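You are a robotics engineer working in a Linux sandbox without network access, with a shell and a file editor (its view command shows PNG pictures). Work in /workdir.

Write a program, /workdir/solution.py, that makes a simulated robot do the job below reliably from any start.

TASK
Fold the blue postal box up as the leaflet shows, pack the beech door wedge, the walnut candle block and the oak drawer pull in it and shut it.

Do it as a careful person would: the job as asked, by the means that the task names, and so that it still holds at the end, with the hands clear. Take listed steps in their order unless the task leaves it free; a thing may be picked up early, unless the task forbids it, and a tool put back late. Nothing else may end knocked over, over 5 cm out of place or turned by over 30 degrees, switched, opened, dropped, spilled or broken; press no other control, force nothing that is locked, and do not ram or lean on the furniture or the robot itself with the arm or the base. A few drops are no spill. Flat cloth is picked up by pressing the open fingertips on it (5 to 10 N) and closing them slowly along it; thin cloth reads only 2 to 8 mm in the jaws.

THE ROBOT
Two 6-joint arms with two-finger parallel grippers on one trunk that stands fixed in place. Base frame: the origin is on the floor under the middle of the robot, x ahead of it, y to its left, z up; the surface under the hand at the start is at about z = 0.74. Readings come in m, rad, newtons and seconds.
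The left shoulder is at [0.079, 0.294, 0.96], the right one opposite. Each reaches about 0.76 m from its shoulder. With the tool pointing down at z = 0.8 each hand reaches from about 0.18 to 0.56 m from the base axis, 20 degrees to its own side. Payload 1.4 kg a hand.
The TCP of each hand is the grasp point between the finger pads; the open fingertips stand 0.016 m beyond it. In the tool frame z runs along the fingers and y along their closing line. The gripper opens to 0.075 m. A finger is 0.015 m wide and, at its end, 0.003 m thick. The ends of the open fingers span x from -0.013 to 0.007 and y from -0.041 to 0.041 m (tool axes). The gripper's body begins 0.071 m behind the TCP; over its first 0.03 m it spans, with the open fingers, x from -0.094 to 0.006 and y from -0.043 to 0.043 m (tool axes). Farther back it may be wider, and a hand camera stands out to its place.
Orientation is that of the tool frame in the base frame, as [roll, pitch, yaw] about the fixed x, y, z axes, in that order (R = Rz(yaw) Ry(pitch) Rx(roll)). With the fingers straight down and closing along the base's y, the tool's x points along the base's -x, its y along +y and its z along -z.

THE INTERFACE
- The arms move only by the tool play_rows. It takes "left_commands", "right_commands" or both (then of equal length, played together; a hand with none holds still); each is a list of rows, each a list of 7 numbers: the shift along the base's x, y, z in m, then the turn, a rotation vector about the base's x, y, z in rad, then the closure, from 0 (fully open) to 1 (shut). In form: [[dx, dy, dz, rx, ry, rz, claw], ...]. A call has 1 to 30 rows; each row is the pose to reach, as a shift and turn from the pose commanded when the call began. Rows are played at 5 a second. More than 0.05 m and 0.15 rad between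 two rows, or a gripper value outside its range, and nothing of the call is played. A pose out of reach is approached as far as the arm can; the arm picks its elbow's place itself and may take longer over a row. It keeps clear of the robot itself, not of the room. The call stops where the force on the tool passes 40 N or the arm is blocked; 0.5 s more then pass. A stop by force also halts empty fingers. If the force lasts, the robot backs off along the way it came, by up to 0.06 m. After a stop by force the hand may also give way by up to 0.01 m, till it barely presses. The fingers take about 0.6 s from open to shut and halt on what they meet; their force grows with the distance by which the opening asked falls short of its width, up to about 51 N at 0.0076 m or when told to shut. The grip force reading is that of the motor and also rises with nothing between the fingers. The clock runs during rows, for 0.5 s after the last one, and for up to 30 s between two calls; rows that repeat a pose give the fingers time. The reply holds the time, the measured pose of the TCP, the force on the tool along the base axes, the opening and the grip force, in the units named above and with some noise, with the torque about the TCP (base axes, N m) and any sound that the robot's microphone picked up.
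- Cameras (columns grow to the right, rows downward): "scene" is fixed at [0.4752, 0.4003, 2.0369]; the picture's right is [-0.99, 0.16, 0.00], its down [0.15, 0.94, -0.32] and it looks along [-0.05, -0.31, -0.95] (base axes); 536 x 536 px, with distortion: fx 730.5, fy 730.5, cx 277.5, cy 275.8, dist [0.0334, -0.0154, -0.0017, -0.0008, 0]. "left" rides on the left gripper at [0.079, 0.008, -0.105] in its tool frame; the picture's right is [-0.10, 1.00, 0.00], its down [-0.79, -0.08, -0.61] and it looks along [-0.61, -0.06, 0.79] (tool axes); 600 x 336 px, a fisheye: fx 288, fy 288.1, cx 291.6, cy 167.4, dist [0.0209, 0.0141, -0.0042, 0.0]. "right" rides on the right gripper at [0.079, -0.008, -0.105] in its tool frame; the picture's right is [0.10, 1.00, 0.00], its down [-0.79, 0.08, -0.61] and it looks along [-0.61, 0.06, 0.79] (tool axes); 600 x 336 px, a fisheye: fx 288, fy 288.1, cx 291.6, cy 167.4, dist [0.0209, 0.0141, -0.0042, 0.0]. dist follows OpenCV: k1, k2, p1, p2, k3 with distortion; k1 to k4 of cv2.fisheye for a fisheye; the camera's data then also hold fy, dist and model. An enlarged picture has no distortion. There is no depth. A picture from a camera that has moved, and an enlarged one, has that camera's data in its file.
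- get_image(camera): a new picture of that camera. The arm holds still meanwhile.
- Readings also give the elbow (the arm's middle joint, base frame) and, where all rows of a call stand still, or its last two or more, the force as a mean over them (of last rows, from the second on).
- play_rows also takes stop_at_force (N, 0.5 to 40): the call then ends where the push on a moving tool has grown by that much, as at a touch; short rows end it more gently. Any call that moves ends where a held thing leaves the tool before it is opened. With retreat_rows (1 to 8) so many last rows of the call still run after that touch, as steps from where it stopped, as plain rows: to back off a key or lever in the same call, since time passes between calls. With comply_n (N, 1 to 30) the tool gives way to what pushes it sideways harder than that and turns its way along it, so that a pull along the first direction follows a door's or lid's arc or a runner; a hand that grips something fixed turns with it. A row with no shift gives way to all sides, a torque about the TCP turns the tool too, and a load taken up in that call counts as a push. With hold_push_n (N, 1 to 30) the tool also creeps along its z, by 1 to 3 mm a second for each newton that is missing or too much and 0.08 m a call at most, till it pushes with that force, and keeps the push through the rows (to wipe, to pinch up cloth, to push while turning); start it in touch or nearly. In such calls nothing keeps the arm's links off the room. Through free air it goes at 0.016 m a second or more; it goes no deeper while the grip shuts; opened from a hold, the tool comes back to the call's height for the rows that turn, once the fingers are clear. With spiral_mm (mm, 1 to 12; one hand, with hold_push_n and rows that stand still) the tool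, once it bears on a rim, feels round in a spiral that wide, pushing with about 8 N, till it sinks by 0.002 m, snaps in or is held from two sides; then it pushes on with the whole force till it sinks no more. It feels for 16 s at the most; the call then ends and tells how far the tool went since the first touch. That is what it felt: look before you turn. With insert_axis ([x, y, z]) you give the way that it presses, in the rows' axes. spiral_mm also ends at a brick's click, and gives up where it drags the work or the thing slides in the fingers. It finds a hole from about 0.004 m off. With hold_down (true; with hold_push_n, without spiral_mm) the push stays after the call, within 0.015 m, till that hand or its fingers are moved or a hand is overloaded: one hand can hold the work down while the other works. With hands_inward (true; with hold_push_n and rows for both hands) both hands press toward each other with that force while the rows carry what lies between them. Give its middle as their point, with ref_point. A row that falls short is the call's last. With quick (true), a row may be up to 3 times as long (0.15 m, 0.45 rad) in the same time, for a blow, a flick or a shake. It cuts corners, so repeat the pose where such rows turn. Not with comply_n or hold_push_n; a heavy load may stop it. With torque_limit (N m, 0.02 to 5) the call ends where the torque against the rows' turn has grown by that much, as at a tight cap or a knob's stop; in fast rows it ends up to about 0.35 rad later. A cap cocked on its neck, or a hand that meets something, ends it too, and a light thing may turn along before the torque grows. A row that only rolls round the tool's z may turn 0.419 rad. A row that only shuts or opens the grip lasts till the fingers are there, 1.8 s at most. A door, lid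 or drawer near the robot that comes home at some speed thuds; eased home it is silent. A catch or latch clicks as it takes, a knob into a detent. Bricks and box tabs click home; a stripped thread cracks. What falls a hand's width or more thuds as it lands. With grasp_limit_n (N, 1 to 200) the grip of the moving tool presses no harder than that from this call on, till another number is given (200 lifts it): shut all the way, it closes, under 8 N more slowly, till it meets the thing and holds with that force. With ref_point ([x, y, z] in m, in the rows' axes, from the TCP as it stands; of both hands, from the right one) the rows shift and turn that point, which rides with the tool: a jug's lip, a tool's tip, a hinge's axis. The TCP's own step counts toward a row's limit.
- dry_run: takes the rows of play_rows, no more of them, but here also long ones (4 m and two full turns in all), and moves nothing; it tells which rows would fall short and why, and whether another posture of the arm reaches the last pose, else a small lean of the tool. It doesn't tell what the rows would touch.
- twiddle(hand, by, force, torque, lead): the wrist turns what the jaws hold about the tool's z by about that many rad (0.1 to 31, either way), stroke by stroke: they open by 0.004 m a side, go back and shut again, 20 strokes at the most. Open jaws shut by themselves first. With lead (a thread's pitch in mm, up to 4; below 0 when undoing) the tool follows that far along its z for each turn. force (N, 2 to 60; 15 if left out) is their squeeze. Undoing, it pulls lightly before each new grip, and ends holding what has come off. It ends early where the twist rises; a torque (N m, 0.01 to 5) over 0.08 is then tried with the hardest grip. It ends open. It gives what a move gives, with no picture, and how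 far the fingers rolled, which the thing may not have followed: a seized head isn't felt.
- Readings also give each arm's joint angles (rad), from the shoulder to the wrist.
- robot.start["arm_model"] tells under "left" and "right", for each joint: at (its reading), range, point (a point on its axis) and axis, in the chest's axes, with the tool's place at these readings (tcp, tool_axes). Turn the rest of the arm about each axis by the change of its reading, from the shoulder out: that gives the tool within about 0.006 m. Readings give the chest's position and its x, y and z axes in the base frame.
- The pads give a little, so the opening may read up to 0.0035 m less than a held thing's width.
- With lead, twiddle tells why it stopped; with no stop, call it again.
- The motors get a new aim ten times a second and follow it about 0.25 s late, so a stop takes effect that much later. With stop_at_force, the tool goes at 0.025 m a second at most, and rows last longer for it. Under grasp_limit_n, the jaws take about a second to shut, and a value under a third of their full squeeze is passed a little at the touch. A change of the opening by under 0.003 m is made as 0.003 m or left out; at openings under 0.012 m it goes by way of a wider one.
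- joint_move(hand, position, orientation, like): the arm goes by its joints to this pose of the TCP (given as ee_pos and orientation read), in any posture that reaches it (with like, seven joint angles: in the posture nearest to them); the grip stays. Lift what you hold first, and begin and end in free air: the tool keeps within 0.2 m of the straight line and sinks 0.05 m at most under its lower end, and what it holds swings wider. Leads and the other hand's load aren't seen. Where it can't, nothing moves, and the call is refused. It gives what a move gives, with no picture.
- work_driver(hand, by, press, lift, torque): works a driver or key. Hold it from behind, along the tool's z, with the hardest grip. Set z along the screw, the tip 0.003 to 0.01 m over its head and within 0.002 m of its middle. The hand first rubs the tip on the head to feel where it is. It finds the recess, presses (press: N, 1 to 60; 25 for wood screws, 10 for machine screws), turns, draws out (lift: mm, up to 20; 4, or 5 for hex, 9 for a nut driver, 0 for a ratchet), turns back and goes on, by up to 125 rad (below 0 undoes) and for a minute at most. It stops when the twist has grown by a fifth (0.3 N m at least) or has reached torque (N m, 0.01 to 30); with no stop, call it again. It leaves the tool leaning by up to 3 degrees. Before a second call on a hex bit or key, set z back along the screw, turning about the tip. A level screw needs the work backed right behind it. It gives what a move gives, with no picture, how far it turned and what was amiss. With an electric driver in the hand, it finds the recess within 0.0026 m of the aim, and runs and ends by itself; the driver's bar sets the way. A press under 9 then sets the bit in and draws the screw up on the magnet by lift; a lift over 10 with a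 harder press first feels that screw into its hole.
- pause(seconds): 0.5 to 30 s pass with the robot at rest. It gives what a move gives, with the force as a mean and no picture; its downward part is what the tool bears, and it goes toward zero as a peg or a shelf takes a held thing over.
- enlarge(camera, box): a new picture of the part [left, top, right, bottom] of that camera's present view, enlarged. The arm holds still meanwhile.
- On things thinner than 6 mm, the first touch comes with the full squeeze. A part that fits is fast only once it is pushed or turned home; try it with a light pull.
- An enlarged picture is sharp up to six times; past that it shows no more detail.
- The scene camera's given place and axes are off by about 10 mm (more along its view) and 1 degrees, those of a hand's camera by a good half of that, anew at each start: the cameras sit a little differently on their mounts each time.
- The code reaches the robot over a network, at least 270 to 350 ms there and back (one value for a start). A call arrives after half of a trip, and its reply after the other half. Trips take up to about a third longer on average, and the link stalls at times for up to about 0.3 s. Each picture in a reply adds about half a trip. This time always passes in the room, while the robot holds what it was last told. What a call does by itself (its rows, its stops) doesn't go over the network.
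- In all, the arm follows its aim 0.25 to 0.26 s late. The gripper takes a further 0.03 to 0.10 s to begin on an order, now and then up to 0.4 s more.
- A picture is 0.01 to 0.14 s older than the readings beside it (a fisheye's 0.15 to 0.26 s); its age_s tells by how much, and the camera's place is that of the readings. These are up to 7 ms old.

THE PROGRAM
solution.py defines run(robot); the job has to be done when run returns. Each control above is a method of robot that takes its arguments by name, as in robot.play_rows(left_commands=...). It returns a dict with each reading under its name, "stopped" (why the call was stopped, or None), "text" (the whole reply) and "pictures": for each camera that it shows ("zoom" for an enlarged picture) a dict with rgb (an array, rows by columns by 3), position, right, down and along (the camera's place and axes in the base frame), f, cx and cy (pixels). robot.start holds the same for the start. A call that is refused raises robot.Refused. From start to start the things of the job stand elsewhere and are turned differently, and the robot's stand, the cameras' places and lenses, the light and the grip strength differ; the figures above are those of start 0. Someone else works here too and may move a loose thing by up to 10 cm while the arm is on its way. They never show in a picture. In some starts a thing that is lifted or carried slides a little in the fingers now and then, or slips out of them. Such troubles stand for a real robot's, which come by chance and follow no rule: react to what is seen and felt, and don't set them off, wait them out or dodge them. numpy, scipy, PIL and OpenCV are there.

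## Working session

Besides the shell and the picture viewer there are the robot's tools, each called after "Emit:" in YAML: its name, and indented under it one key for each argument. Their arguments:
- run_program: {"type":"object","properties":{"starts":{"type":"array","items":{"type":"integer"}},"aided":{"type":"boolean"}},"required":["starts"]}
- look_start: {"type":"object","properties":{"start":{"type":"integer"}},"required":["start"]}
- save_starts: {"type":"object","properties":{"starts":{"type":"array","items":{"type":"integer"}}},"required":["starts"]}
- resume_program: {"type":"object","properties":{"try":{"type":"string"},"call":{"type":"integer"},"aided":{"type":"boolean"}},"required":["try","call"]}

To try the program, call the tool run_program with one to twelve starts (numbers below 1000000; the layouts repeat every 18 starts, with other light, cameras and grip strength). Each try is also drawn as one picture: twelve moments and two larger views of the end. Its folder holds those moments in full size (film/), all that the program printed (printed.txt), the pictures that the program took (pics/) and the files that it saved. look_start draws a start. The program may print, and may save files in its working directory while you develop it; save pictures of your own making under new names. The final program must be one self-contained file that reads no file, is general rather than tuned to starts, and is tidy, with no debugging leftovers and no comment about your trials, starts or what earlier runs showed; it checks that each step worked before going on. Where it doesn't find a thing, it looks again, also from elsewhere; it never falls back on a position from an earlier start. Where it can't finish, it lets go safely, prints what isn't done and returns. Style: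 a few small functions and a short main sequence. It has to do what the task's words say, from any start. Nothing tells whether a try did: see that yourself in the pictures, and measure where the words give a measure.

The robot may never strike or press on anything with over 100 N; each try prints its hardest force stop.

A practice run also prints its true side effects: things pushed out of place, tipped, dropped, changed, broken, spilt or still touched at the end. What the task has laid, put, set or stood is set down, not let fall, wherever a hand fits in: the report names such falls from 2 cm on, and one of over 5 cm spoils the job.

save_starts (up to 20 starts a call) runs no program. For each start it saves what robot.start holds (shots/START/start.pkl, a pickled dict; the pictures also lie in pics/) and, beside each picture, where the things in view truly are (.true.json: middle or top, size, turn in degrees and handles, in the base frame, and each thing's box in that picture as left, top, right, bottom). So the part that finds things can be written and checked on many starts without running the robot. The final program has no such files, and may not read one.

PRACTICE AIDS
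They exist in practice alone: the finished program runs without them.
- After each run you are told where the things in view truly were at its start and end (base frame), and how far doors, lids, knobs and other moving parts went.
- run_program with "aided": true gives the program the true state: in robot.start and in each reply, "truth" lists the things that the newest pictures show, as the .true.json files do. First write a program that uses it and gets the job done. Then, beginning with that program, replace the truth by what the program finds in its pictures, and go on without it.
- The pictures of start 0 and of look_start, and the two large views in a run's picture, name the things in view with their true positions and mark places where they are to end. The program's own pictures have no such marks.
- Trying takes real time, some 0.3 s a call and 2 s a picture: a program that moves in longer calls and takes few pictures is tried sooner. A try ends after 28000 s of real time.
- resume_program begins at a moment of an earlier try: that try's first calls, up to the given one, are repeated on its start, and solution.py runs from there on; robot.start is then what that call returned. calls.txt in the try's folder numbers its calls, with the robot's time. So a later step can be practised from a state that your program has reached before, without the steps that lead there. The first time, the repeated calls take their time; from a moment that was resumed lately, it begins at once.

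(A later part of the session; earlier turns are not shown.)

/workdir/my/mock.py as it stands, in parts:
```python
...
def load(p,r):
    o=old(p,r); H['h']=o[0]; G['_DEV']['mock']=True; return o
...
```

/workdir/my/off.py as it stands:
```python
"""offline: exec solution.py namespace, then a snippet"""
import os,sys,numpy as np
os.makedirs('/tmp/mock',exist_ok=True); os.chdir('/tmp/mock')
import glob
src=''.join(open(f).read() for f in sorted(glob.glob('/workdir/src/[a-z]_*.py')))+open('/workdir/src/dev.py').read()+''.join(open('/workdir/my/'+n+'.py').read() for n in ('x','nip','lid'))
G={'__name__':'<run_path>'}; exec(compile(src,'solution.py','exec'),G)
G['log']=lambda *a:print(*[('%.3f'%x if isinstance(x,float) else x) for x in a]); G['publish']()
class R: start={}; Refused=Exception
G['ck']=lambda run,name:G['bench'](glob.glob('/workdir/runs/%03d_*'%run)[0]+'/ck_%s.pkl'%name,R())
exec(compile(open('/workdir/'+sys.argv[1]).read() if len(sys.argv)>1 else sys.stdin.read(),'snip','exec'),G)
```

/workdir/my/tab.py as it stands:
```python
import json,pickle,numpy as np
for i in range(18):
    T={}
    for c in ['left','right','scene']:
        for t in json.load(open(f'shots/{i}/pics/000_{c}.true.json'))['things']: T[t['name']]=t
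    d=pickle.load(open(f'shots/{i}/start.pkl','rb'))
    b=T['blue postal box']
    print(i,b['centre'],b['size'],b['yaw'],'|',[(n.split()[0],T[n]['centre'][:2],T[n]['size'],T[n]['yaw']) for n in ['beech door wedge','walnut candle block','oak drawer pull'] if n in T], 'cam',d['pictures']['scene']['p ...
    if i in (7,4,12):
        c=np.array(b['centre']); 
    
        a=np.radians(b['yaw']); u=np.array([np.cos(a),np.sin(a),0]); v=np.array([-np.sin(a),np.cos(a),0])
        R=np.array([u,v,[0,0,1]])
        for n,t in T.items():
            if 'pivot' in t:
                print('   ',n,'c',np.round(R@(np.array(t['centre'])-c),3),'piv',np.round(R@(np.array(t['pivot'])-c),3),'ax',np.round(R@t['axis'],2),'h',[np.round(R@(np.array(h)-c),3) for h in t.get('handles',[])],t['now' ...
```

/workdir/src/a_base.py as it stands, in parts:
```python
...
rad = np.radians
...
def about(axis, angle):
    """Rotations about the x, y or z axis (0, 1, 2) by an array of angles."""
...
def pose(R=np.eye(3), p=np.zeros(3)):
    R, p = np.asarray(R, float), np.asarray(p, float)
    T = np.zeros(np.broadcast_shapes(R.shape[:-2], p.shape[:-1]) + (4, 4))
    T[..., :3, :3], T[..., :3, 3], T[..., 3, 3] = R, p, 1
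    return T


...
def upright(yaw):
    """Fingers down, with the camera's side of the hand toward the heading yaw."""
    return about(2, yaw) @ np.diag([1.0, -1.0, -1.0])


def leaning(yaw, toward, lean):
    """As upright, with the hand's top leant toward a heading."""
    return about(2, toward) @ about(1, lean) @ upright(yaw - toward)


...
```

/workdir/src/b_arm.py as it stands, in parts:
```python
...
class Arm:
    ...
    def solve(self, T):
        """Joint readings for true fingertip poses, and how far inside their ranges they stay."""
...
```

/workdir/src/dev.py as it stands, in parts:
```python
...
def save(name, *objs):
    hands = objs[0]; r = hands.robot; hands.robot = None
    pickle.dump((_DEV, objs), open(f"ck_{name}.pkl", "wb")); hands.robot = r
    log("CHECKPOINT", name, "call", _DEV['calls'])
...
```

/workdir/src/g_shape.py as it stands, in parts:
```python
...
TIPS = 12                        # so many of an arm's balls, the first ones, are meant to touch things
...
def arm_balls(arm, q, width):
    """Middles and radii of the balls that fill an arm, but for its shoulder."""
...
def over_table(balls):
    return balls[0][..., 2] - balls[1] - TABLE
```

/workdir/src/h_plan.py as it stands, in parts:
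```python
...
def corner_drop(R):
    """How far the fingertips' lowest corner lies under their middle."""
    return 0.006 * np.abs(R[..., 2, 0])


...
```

```bash
cd /workdir
python3 my/tab.py | head -80; cat my/mock.py; python3 - <<E
import json
for t in json.load(open('shots/6/pics/000_scene.true.json'))['things'] if isinstance(json.load(open('shots/6/pics/000_scene.true.json')),dict) else json.load(open('shots/6/pics/000_scene.true.json')):
    if 'postal box ' not in t['name']: print(t)
E
```

```text
0 [0.325, -0.053, 0.741] [0.173, 0.163, 0.003] 152.0 | [('beech', [0.636, 0.159], [0.1, 0.032, 0.028], 133.0), ('walnut', [0.519, 0.24], [0.054, 0.054, 0.028], -7.0), ('oak', [0.597, -0.02], [0.1, 0.022, 0.028], 164.0)] cam [0.4752 0.4003 2.0369] 730.5 [0.3481, 0.1877, 0.9492] [0.2595, -0.0741, 0.9799]
1 [0.38, -0.143, 0.741] [0.173, 0.163, 0.003] 101.0 | [('beech', [0.633, 0.01], [0.1, 0.032, 0.028], -156.0), ('walnut', [0.5, 0.126], [0.054, 0.054, 0.028], -155.0), ('oak', [0.536, 0.276], [0.1, 0.022, 0.028], -110.0)] cam [0.5932 0.8081 1.3618] 719.9 [0.326, 0.5193, 0.9522] [0.3141, -0.1076, 0.9501]
2 [0.459, -0.03, 0.741] [0.173, 0.163, 0.003] 140.0 | [('beech', [0.726, -0.023], [0.1, 0.032, 0.028], -10.0), ('walnut', [0.742, 0.121], [0.054, 0.054, 0.028], -53.0), ('oak', [0.644, 0.191], [0.1, 0.022, 0.028], -111.0)] cam [0.543  0.4321 2.0102] 730.5 [0.3043, 0.1434, 0.9997] [0.3588, -0.162, 0.9499]
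3 [0.441, -0.014, 0.741] [0.173, 0.163, 0.003] 124.0 | [('beech', [0.748, 0.218], [0.1, 0.032, 0.028], 150.0), ('walnut', [0.643, 0.159], [0.054, 0.054, 0.028], 165.0), ('oak', [0.536, 0.213], [0.1, 0.022, 0.028], -47.0)] cam [0.2913 0.8155 1.1933] 540.1 [0.2845, 0.1755, 0.9947] [0.3205, -0.0834, 0.9503]
4 [0.365, 0.217, 0.741] [0.173, 0.163, 0.003] -168.0 | [('beech', [0.561, 0.518], [0.1, 0.032, 0.028], -9.0), ('walnut', [0.432, 0.48], [0.054, 0.054, 0.028], -143.0), ('oak', [0.32, 0.482], [0.1, 0.022, 0.028], -32.0)] cam [0.2639 0.2622 1.7632] 575.3 [0.1601, 0.548, 0.9756] [0.2682, 0.032, 0.9514]
    blue postal box right back ear c [0.112 0.108 0.   ] piv [0.112 0.079 0.   ] ax [1. 0. 0.] h [array([0.107, 0.13 , 0.   ])] 0.0 [90.0, 0.0]
    blue postal box right lid wing c [0.101 0.214 0.   ] piv [0.08 0.21 0.  ] ax [ 0. -1.  0.] h [array([0.115, 0.226, 0.   ])] 0.0 [90.0, 0.0]
    blue postal box lid c [-0.001  0.21   0.   ] piv [-0.     0.133  0.   ] ax [1. 0. 0.] h [] 0.0 [90.0, 0.0]
    blue postal box back wall c [-0.001  0.107  0.   ] piv [0.    0.082 0.   ] ax [1. 0. 0.] h [] -0.0 [90.0, 0.0]
    blue postal box right side c [0.113 0.001 0.   ] piv [0.087 0.001 0.   ] ax [ 0. -1.  0.] h [] -0.0 [90.0, 0.0]
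    blue postal box lid flap c [-0.001  0.307  0.   ] piv [-0.002  0.286  0.   ] ax [1. 0. 0.] h [array([-0.001,  0.321,  0.   ])] 0.0 [90.0, 0.0]
    blue postal box inner wall c [ 0.001 -0.164  0.   ] piv [ 0.001 -0.139  0.   ] ax [-1. -0.  0.] h [array([ 0.001, -0.181,  0.   ])] -0.0 [90.0, 0.0]
    blue postal box left lid wing c [-0.103  0.212  0.   ] piv [-0.083  0.209  0.   ] ax [-0.  1.  0.] h [array([-0.118,  0.224,  0.   ])] 0.0 [90.0, 0.0]
    blue postal box left back ear c [-0.112  0.107  0.   ] piv [-0.113  0.078  0.   ] ax [1. 0. 0.] h [array([-0.103,  0.128,  0.   ])] 0.0 [90.0, 0.0]
    blue postal box right front ear c [ 0.112 -0.107  0.   ] piv [ 0.113 -0.077  0.   ] ax [-1. -0.  0.] h [array([ 0.108, -0.129,  0.   ])] -0.0 [90.0, 0.0]
    blue postal box wall top c [ 0.001 -0.136  0.   ] piv [ 0.001 -0.132  0.   ] ax [-1. -0.  0.] h [] -0.0 [90.0, 0.0]
5 [0.333, 0.193, 0.741] [0.173, 0.163, 0.003] 178.0 | [('beech', [0.522, 0.565], [0.1, 0.032, 0.028], 56.0), ('walnut', [0.455, 0.424], [0.054, 0.054, 0.028], -74.0), ('oak', [0.282, 0.48], [0.1, 0.022, 0.028], -125.0)] cam [0.0697 0.4352 2.0802] 699.4 [0.2662, 0.3778, 0.9482] [0.2678, 0.0366, 0.9514]
6 [0.357, -0.019, 0.741] [0.173, 0.163, 0.003] 153.0 | [('beech', [0.608, 0.043], [0.1, 0.032, 0.028], 100.0), ('walnut', [0.675, -0.045], [0.054, 0.054, 0.028], 155.0), ('oak', [0.562, 0.226], [0.1, 0.022, 0.028], 47.0)] cam [0.6117 0.6796 1.3823] 634.1 [0.3077, 0.1342, 0.9838] [0.3016, -0.1417, 1.021]
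7 [0.405, -0.182, 0.741] [0.173, 0.163, 0.003] 156.0 | [('beech', [0.664, -0.032], [0.1, 0.032, 0.028], -19.0), ('walnut', [0.533, 0.073], [0.054, 0.054, 0.028], -71.0), ('oak', [0.362, 0.104], [0.1, 0.022, 0.028], -23.0)] cam [ 0.0816 -1.1783  1.549 ] 730.5 [0.2611, 0.0729, 1.0166] [0.3256, -0.2229, 0.9496]
    blue postal box back wall c [0.    0.107 0.   ] piv [0.001 0.082 0.   ] ax [ 1. -0.  0.] h [] -0.0 [90.0, 0.0]
    blue postal box right back ear c [0.112 0.107 0.   ] piv [0.113 0.078 0.   ] ax [ 1. -0.  0.] h [array([0.108, 0.128, 0.   ])] 0.0 [90.0, 0.0]
    blue postal box right side c [ 0.112 -0.001  0.   ] piv [0.086 0.    0.   ] ax [-0. -1.  0.] h [] -0.0 [90.0, 0.0]
    blue postal box lid c [0.001 0.209 0.   ] piv [0.001 0.133 0.   ] ax [ 1. -0.  0.] h [] -0.0 [90.0, 0.0]
    blue postal box right lid wing c [0.103 0.212 0.   ] piv [0.083 0.21  0.   ] ax [-0. -1.  0.] h [array([0.118, 0.224, 0.   ])] 0.0 [90.0, 0.0]
    blue postal box left back ear c [-0.112  0.108  0.   ] piv [-0.112  0.079  0.   ] ax [ 1. -0.  0.] h [array([-0.102,  0.13 ,  0.   ])] 0.0 [90.0, 0.0]
    blue postal box left side c [-0.112  0.001  0.   ] piv [-0.087  0.001  0.   ] ax [0. 1. 0.] h [] -0.0 [90.0, 0.0]
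    blue postal box front wall c [-0.001 -0.107  0.   ] piv [-0.    -0.081  0.   ] ax [-1.  0.  0.] h [] -0.0 [90.0, 0.0]
    blue postal box right front ear c [ 0.112 -0.108  0.   ] piv [ 0.112 -0.078  0.   ] ax [-1.  0.  0.] h [array([ 0.107, -0.131,  0.   ])] -0.0 [90.0, 0.0]
    blue postal box left lid wing c [-0.101  0.214  0.   ] piv [-0.081  0.21   0.   ] ax [0. 1. 0.] h [array([-0.116,  0.225,  0.   ])] 0.0 [90.0, 0.0]
    blue postal box wall top c [-0.001 -0.136  0.   ] piv [-0.001 -0.132  0.   ] ax [-1.  0.  0.] h [] -0.0 [90.0, 0.0]
8 [0.375, -0.195, 0.741] [0.173, 0.163, 0.003] 119.0 | [('beech', [0.622, -0.089], [0.1, 0.032, 0.028], -160.0), ('walnut', [0.384, 0.106], [0.054, 0.054, 0.028], -102.0), ('oak', [0.486, 0.163], [0.1, 0.022, 0.028], 137.0)] cam [0.6964 1.2346 1.7326] 730.5 [0.319, 0.0887, 0.9503] [0.3299, -0.2184, 0.9868]
9 [0.363, -0.183, 0.741] [0.173, 0.163, 0.003] -146.0 | [('beech', [0.443, 0.173], [0.1, 0.032, 0.028], 166.0), ('walnut', [0.563, -0.005], [0.054, 0.054, 0.028], -55.0), ('oak', [0.343, 0.07], [0.1, 0.022, 0.028], -169.0)] cam [-0.0067  0.108   2.0532] 730.5 [0.3185, 0.0932, 0.9502] [0.3332, -0.2103, 0.9495]
10 [0.39, -0.125, 0.741] [0.173, 0.163, 0.003] 150.0 | [('beech', [0.502, 0.155], [0.1, 0.032, 0.028], 41.0), ('walnut', [0.701, 0.004], [0.054, 0.054, 0.028], 159.0), ('oak', [0.554, 0.083], [0.1, 0.022, 0.028], -35.0)] cam [0.2652 0.172  1.8284] 472.7 [0.2687, 0.4515, 0.983] [0.3541, -0.1724, 0.9494]
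11 [0.445, -0.078, 0.741] [0.173, 0.163, 0.003] 125.0 | [('beech', [0.728, 0.017], [0.1, 0.032, 0.028], 66.0), ('walnut', [0.68, 0.112], [0.054, 0.054, 0.028], 52.0), ('oak', [0.784, 0.237], [0.1, 0.022, 0.028], 160.0)] cam [0.2009 0.5206 2.0853] 730.5 [0.316, 0.5311, 0.9523] [0.3195, -0.0947, 0.9497]
12 [0.518, -0.247, 0.741] [0.173, 0.163, 0.003] 163.0 | [('beech', [0.759, -0.153], [0.1, 0.032, 0.028], 9.0), ('walnut', [0.694, -0.04], [0.054, 0.054, 0.028], -117.0), ('oak', [0.542, 0.056], [0.1, 0.022, 0.028], -92.0)] cam [0.6065 0.1189 1.7694] 565.4 [0.2671, 0.0451, 0.9524] [0.3259, -0.222, 0.9831]
    blue postal box right side c [ 0.112 -0.     0.   ] piv [ 0.086 -0.001  0.   ] ax [-0.01 -1.    0.  ] h [] 0.0 [90.0, 0.0]
    blue postal box right back ear c [0.113 0.107 0.   ] piv [0.113 0.078 0.   ] ax [ 1.   -0.01  0.  ] h [array([0.108, 0.128, 0.   ])] 0.0 [90.0, 0.0]
    blue postal box right front ear c [ 0.111 -0.108  0.   ] piv [ 0.112 -0.079  0.   ] ax [-1.    0.01  0.  ] h [array([ 0.107, -0.13 ,  0.   ])] -0.0 [90.0, 0.0]
    blue postal box right lid wing c [0.102 0.212 0.   ] piv [0.083 0.21  0.   ] ax [-0.01 -1.    0.  ] h [array([0.119, 0.224, 0.   ])] 0.0 [90.0, 0.0]
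    blue postal box back wall c [0.    0.108 0.   ] piv [0.    0.082 0.   ] ax [ 1.   -0.01  0.  ] h [] -0.0 [90.0, 0.0]
    blue postal box front wall c [-0.001 -0.107  0.   ] piv [-0.001 -0.082  0.   ] ax [-1.    0.01  0.  ] h [] -0.0 [90.0, 0.0]
    blue postal box wall top c [-0.001 -0.136  0.   ] piv [-0.001 -0.132  0.   ] ax [-1.    0.01  0.  ] h [] -0.0 [90.0, 0.0]
    blue postal box lid c [0.001 0.209 0.   ] piv [0.    0.133 0.   ] ax [ 1.   -0.01  0.  ] h [] 0.0 [90.0, 0.0]
    blue postal box inner wall c [-0.001 -0.164  0.   ] piv [-0.001 -0.139  0.   ] ax [-1.    0.01  0.  ] h [array([-0.001, -0.181,  0.   ])] -0.0 [90.0, 0.0]
    blue postal box left side c [-0.112  0.001  0.   ] piv [-0.087  0.001  0.   ] ax [0.01 1.   0.  ] h [] 0.0 [90.0, 0.0]
    blue postal box left back ear c [-0.111  0.108  0.   ] piv [-0.112  0.08   0.   ] ax [ 1.   -0.01  0.  ] h [array([-0.101,  0.13 ,  0.   ])] 0.0 [90.0, 0.0]
13 [0.347, -0.127, 0.741] [0.173, 0.163, 0.003] 121.0 | [('beech', [0.519, 0.201], [0.1, 0.032, 0.028], 113.0), ('walnut', [0.481, 0.086], [0.054, 0.054, 0.028], -85.0), ('oak', [0.661, 0.005], [0.1, 0.022, 0.028], -148.0)] cam [0.3035 0.1943 1.8686] 541.9 [0.3227, 0.5247, 0.9522] [0.3067, -0.1308, 0.9803]
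14 [0.352, -0.131, 0.741] [0.173, 0.163, 0.003] 130.0 | [('beech', [0.511, 0.159], [0.1, 0.032, 0.028], -44.0), ('walnut', [0.419, 0.092], [0.054, 0.054, 0.028], -6.0), ('oak', [0.583, -0.023], [0.1, 0.022, 0.028], 82.0)] cam [0.3578 0.0914 1.8637] 526.3 [0.271, 0.4485, 1.0075] [0.354, -0.1705, 0.9501]
15 [0.393, -0.14, 0.741] [0.173, 0.163, 0.003] 162.0 | [('beech', [0.681, -0.042], [0.1, 0.032, 0.028], -94.0), ('walnut', [0.602, 0.124], [0.054, 0.054, 0.028], -161.0), ('oak', [0.5, 0.129], [0.1, 0.022, 0.028], 30.0)] cam [0.4132 0.2097 1.8248] 533.7 [0.2742, 0.4486, 1.0093] [0.3005, -0.1411, 1.0033]
16 [0.416, -0.118, 0.741] [0.173, 0.163, 0.003] 143.0 | [('beech', [0.653, -0.133], [0.1, 0.032, 0.028], -117.0), ('walnut', [0.668, 0.026], [0.054, 0.054, 0.028], 0.0), ('oak', [0.567, 0.131], [0.1, 0.022, 0.028], -4.0)] cam [0.3969 0.1176 1.8423] 508.6 [0.2756, 0.4398, 0.9904] [0.2935, -0.1547, 1.0197]
17 [0.345, -0.17, 0.741] [0.173, 0.163, 0.003] 138.0 | [('beech', [0.683, -0.159], [0.1, 0.032, 0.028], 18.0), ('walnut', [0.635, -0.013], [0.054, 0.054, 0.028], 158.0), ('oak', [0.592, 0.133], [0.1, 0.022, 0.028], -166.0)] cam [0.1172 0.076  1.7246] 479.0 [0.3206, 0.0842, 0.9506] [0.2818, -0.1775, 0.9953]
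"""kinematic-only rehearsal of solution.py (needs a load() of a checkpoint)"""
import runpy,os,sys,numpy as np,shutil
os.makedirs('/tmp/mock',exist_ok=True); os.chdir('/tmp/mock')
if os.path.exists('log.txt'): os.remove('log.txt')
G={'__name__':'<run_path>'}; exec(compile(open('/workdir/solution.py').read(),'solution.py','exec'),G)
H={}
old=G['load']
def load(p,r):
    o=old(p,r); H['h']=o[0]; G['_DEV']['mock']=True; return o
G['load']=load
class R:
    start={}; Refused=Exception; t=0
    def rep(s): return dict(stopped=None,text='',pictures={'zoom':None,'left':None,'right':None},t=s.t)
    def play_rows(s,**k):
        r=s.rep()
        for a in H['h'].arms:
            rows=k.get(a.side+'_commands')
            if rows is None: continue
            rows=np.array(rows); assert len(rows)<=30
            d=np.diff(np.vstack([np.zeros(7),rows]),axis=0); assert np.linalg.norm(d[:,:3],axis=1).max()<.05
            T=a.read(a.aim)@G['pose'](p=[0,0,-.018]); T=G['pose'](G['turn'](rows[-1,3:6])@T[:3,:3],T[:3,3]+rows[-1,:3])@G['pose'](p=[0,0,.018])
            e=a.error; a.error=e*0; q=a.solve(T)[0]; a.error=e
            q=q-a.lag(q,a.way)
            r.update({a.side+'_joint angles':np.insert(q,2,0),a.side+'_grip_width':.075*(1-rows[-1,6]),a.side+'_force':[0,0,0]}); n=len(rows)
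        s.t+=n*.2+.85; r['t']=s.t
        return r
    def __getattr__(s,n): return lambda **k:s.rep()
G['run'](R())
L=open('log.txt').read().split('\n'); print('\n'.join(l[:200] for l in L[-int(sys.argv[1]) if len(sys.argv)>1 else -4:]))
{'name': 'blue postal box', 'centre': [0.357, -0.019, 0.741], 'size': [0.173, 0.163, 0.003], 'yaw': 153.0, 'tilt': 0, 'foot_top_z': [0.74, 0.743], 'box': [227, 265, 352, 344]}
{'name': 'beech door wedge', 'centre': [0.608, 0.043, 0.754], 'size': [0.1, 0.032, 0.028], 'yaw': 100.0, 'tilt': 0, 'foot_top_z': [0.74, 0.768], 'box': [111, 333, 160, 400]}
{'name': 'walnut candle block', 'centre': [0.675, -0.045, 0.754], 'size': [0.054, 0.054, 0.028], 'yaw': 155.0, 'tilt': 0, 'foot_top_z': [0.74, 0.768], 'box': [50, 313, 103, 354]}
{'name': 'oak drawer pull', 'centre': [0.562, 0.226, 0.754], 'size': [0.1, 0.022, 0.028], 'yaw': 47.0, 'tilt': 0, 'foot_top_z': [0.74, 0.768], 'box': [170, 423, 227, 500]}
```

View /workdir/my/top0.png

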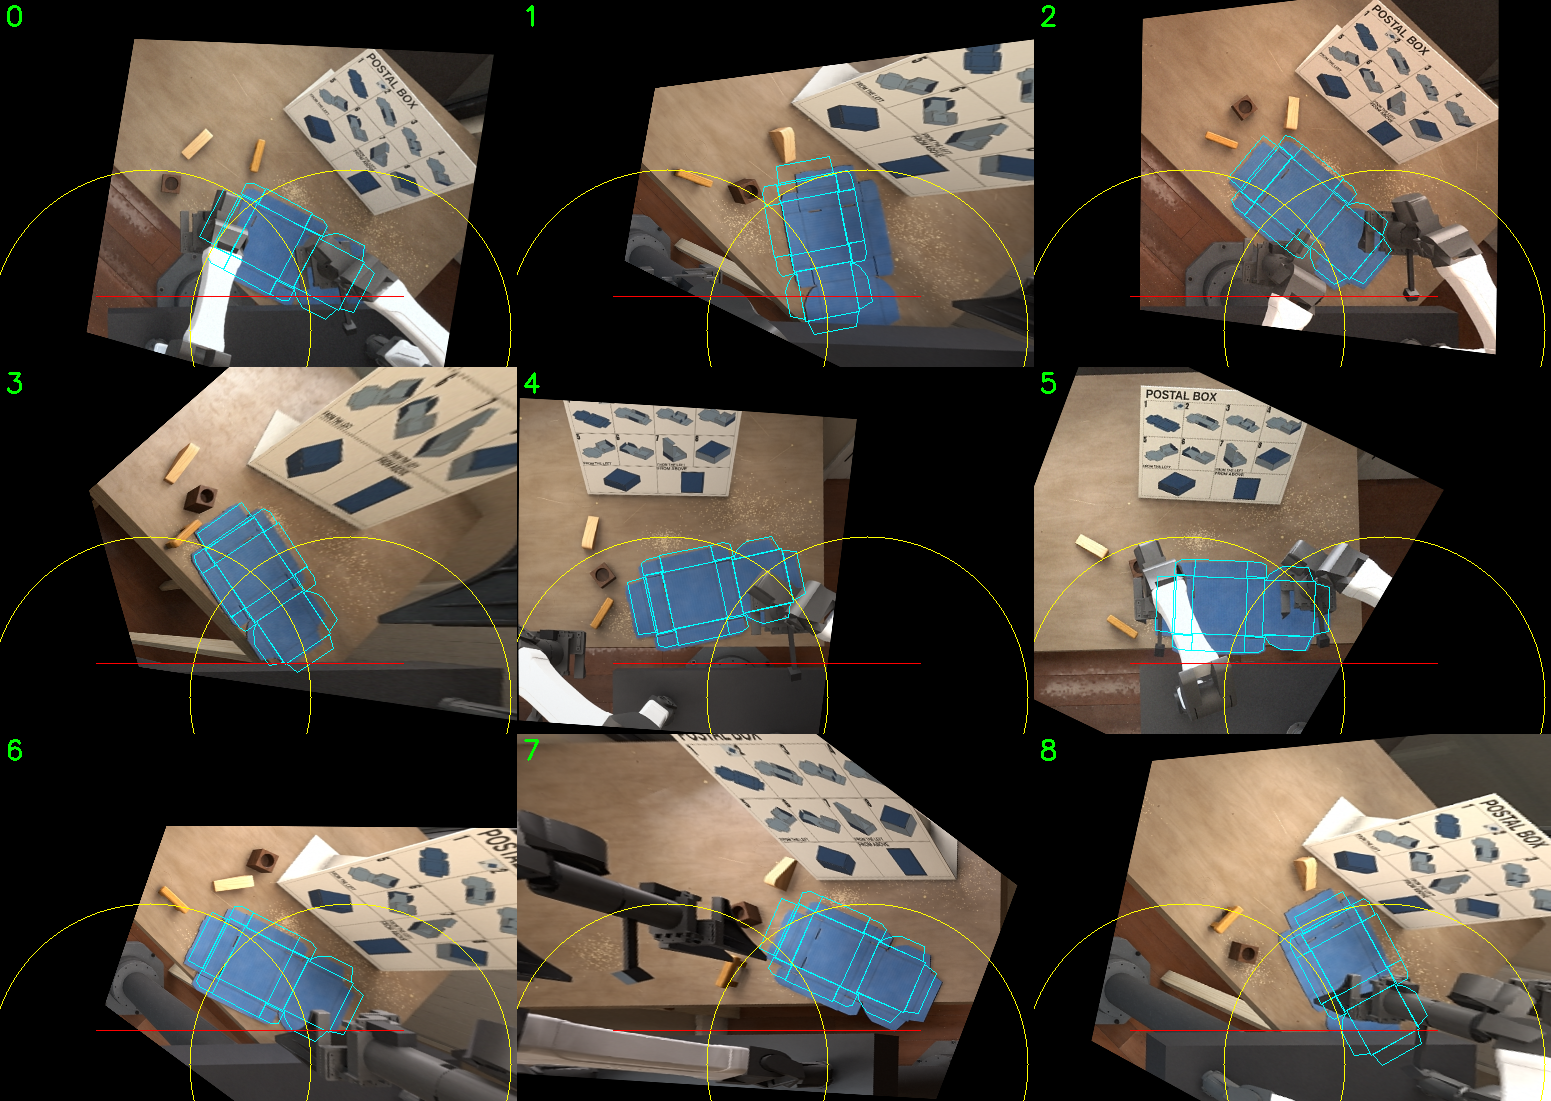

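```bash
cd /workdir && python3 my/off.py <<'E'
import json
B=ck(47,'wing+'); H=B.hands
a=H.left; e=a.error; a.error=0*e; H.right.error=0*e
print(a.links,a.reach,a.foot,a.range.T, a.crook)
for lean in (0,15,30,45,55,65,75):
    out=[]
    for cam in (0,np.pi,np.pi/2):
        r=np.arange(.3,.9,.005); T=pose(leaning(cam,np.pi,rad(lean)),np.c_[a.foot[0]+r,a.foot[1]+0*r,0*r+.75]); q,m=a.solve(T)
        ok=m>.03; out.append((round(r[ok].min(),3),round(r[ok].max(),3), round(over_table(arm_balls(a,q[ok][-1],.06))[TIPS:].min(),3)) if ok.any() else None)
    print(lean,out)
for s in range(18):
    L=json.load(open(f'/workdir/shots/{s}/pics/000_scene.true.json')); L=L['things'] if isinstance(L,dict) else L
    row=[]
    for t in L:
        if t['name'].split()[0] in('beech','walnut','oak'):
            c=np.array(t['centre']); best=(99,)
            for arm in H.arms:
              for yaw in rad(t['yaw']+np.arange(0,360,90 if t['size'][0]<.06 else 180)):
                for pitch in range(-70,71,5):
                  for roll in (0,10,-10,20,-20,30,-30):
                    cost=abs(roll)*3+abs(pitch)/3
                    if cost>=best[0]: continue
                    R=about(2,yaw)@about(0,rad(roll))@about(1,rad(pitch))@upright(0.)
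                    q,m=arm.solve(pose(R,[c[0],c[1],.748+corner_drop(R)]))
                    if m>.05 and over_table(arm_balls(arm,q,.06))[TIPS:].min()>0: best=(cost,arm.side[0],pitch,roll)
            row.append((t['name'][:3],round(min(np.linalg.norm(c[:2]-x.foot[:2]) for x in H.arms),2),best[1:]))
    print(s,row)
E
```

```text
[0.02  0.264 0.252 0.074] [0.044 0.    0.184] [0.06 0.3  0.96] [[-2.583 -1.536  0.035 -1.536  0.035 -2.059]
 [ 3.019  2.059  3.054  1.536  3.107  2.059]] 0.23995834119398807
0 [None, (np.float64(0.3), np.float64(0.48), np.float32(0.044)), (np.float64(0.3), np.float64(0.525), np.float32(0.044))]
15 [None, (np.float64(0.3), np.float64(0.55), np.float32(0.043)), (np.float64(0.3), np.float64(0.59), np.float32(0.033))]
30 [None, (np.float64(0.3), np.float64(0.615), np.float32(0.039)), (np.float64(0.3), np.float64(0.655), np.float32(0.02))]
45 [None, (np.float64(0.3), np.float64(0.68), np.float32(0.021)), (np.float64(0.3), np.float64(0.705), np.float32(0.006))]
55 [None, (np.float64(0.3), np.float64(0.71), np.float32(-0.006)), (np.float64(0.345), np.float64(0.735), np.float32(-0.004))]
65 [None, (np.float64(0.39), np.float64(0.74), np.float32(-0.033)), (np.float64(0.435), np.float64(0.75), np.float32(-0.013))]
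75 [None, (np.float64(0.49), np.float64(0.755), np.float32(-0.059)), (np.float64(0.52), np.float64(0.755), np.float32(-0.025))]
0 [('bee', np.float64(0.59), ('l', 30, 0)), ('wal', np.float64(0.46), ('l', 0, 0)), ('oak', np.float64(0.61), ('l', 35, 0))]
1 [('bee', np.float64(0.64), ('r', 40, 0)), ('wal', np.float64(0.47), ('l', 0, 0)), ('oak', np.float64(0.48), ('l', 0, 0))]
2 [('bee', np.float64(0.72), ()), ('wal', np.float64(0.71), ()), ('oak', np.float64(0.59), ('l', 0, 20))]
3 [('bee', np.float64(0.69), ('l', 50, -10)), ('wal', np.float64(0.6), ('l', 30, 0)), ('oak', np.float64(0.48), ('l', 0, 0))]
4 [('bee', np.float64(0.55), ('l', 15, 0)), ('wal', np.float64(0.41), ('l', 0, 0)), ('oak', np.float64(0.32), ('l', 0, 0))]
5 [('bee', np.float64(0.53), ('l', 15, 0)), ('wal', np.float64(0.41), ('l', 0, 0)), ('oak', np.float64(0.29), ('l', 0, 0))]
6 [('bee', np.float64(0.61), ('l', 45, 0)), ('wal', np.float64(0.67), ('r', 50, -10)), ('oak', np.float64(0.51), ('l', 5, 0))]
7 [('bee', np.float64(0.66), ('l', 50, 0)), ('wal', np.float64(0.52), ('l', 10, 0)), ('oak', np.float64(0.36), ('l', 0, 0))]
8 [('bee', np.float64(0.6), ('r', 30, 0)), ('wal', np.float64(0.38), ('l', 0, 0)), ('oak', np.float64(0.45), ('l', 0, 0))]
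9 [('bee', np.float64(0.4), ('l', 0, 0)), ('wal', np.float64(0.58), ('l', 25, 0)), ('oak', np.float64(0.36), ('l', 0, 0))]
10 [('bee', np.float64(0.47), ('l', 0, 0)), ('wal', np.float64(0.71), ()), ('oak', np.float64(0.54), ('l', 15, 0))]
11 [('bee', np.float64(0.73), ()), ('wal', np.float64(0.65), ('l', 40, 0)), ('oak', np.float64(0.73), ())]
12 [('bee', np.float64(0.71), ()), ('wal', np.float64(0.69), ('r', 45, 20)), ('oak', np.float64(0.54), ('l', 0, 0))]
13 [('bee', np.float64(0.47), ('l', 0, 0)), ('wal', np.float64(0.47), ('l', 0, 0)), ('oak', np.float64(0.67), ('r', 45, 0))]
14 [('bee', np.float64(0.47), ('l', 0, 0)), ('wal', np.float64(0.41), ('l', 0, 0)), ('oak', np.float64(0.59), ('r', 40, 0))]
15 [('bee', np.float64(0.67), ('r', -10, -30)), ('wal', np.float64(0.57), ('l', 25, 0)), ('oak', np.float64(0.47), ('l', 0, 0))]
16 [('bee', np.float64(0.62), ('r', 45, 0)), ('wal', np.float64(0.67), ('l', 50, 0)), ('oak', np.float64(0.53), ('l', 15, 0))]
17 [('bee', np.float64(0.64), ('r', 35, 0)), ('wal', np.float64(0.64), ('l', 40, 0)), ('oak', np.float64(0.56), ('l', 20, 0))]
```

```bash
cd /workdir && python3 - <<'E'
from PIL import Image
import json,glob
ims=[]
for s,cam in ((6,'scene'),(1,'scene'),(3,'scene'),(7,'scene'),(8,'scene'),(0,'left'),(2,'left'),(3,'left'),(9,'left'),(7,'left')):
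    L=json.load(open(f'shots/{s}/pics/000_{cam}.true.json')); L=L['things'] if isinstance(L,dict) else L
    im=Image.open(f'shots/{s}/pics/000_{cam}.png')
    for t in L:
        if t['name'].split()[0] in('beech','walnut','oak'):
            l,tp,r,b=t['box']; c=((l+r)/2,(tp+b)/2); h=max(r-l,b-tp)/2+8
            ims.append(im.crop((int(c[0]-h),int(c[1]-h),int(c[0]+h),int(c[1]+h))).resize((180,180),Image.BICUBIC)); print(s,cam,t['name'][:3],t['yaw'],end='; ')
W=Image.new('RGB',(180*6,180*((len(ims)+5)//6)))
for i,m in enumerate(ims): W.paste(m,(180*(i%6),180*(i//6)))
W.save('my/a.png')
E
```

```text
6 scene bee 100.0; 6 scene wal 155.0; 6 scene oak 47.0; 1 scene bee -156.0; 1 scene wal -155.0; 1 scene oak -110.0; 3 scene bee 150.0; 3 scene wal 165.0; 3 scene oak -47.0; 7 scene bee -19.0; 7 scene wal -71.0; 7 scene oak -23.0; 8 scene bee -160.0; 8 scene wal -102.0; 8 scene oak 137.0; 0 left bee 133.0; 0 left wal -7.0; Traceback (most recent call last):
  File "<stdin>", line 9, in <module>
KeyError: 'box'
```

View /workdir/my/a.png

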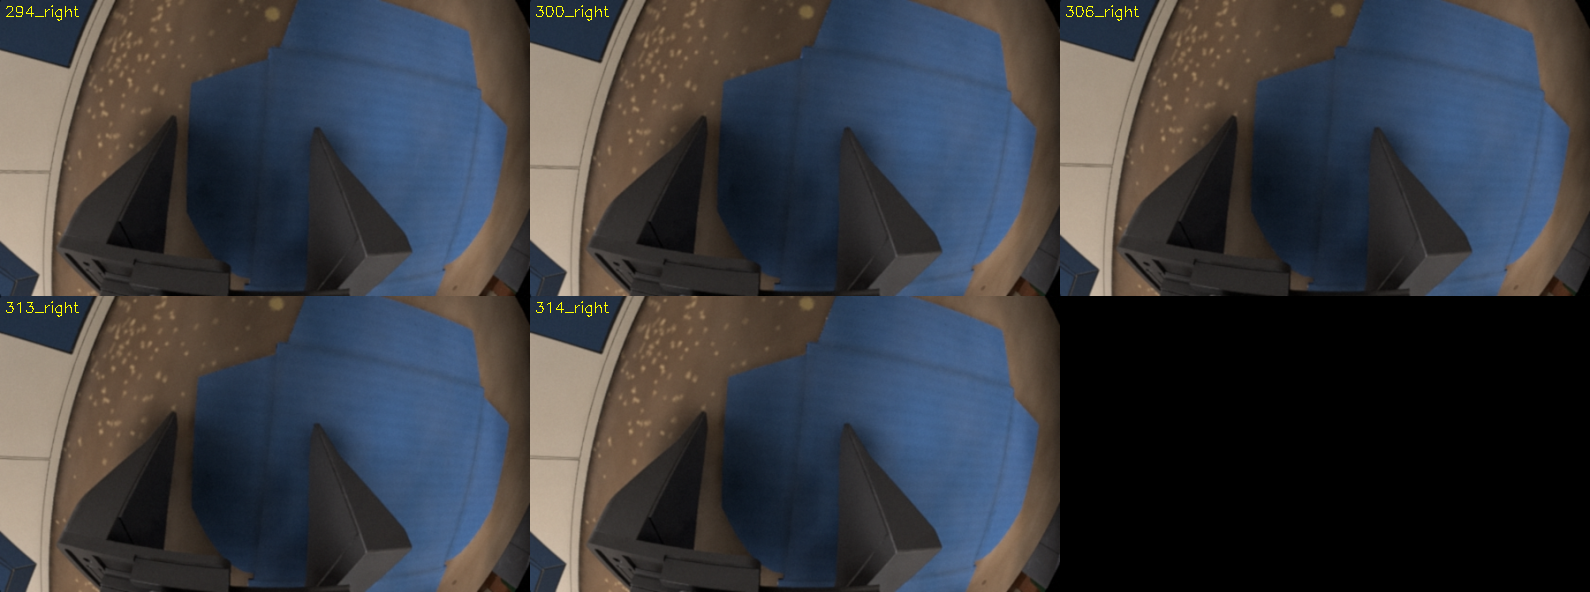

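```bash
cd /workdir && python3 - <<'E'
from PIL import Image
import json,glob
ims=[]
for s,cam in ((6,'scene'),(1,'scene'),(3,'scene'),(7,'scene'),(8,'scene'),(0,'left'),(2,'left'),(3,'left'),(9,'left'),(7,'left')):
    L=json.load(open(f'shots/{s}/pics/000_{cam}.true.json')); L=L['things'] if isinstance(L,dict) else L
    im=Image.open(f'shots/{s}/pics/000_{cam}.png')
    for t in L:
        if t['name'].split()[0] in('beech','walnut','oak') and 'box' in t:
            l,tp,r,b=t['box']; c=((l+r)/2,(tp+b)/2); h=max(r-l,b-tp)/2+8
            ims.append(im.crop((int(c[0]-h),int(c[1]-h),int(c[0]+h),int(c[1]+h))).resize((150,150),Image.BICUBIC))
W=Image.new('RGB',(150*6,150*((len(ims)+5)//6)))
for i,m in enumerate(ims): W.paste(m,(150*(i%6),150*(i//6)))
W.save('my/b.png')
E
```

```text
(no output)
```

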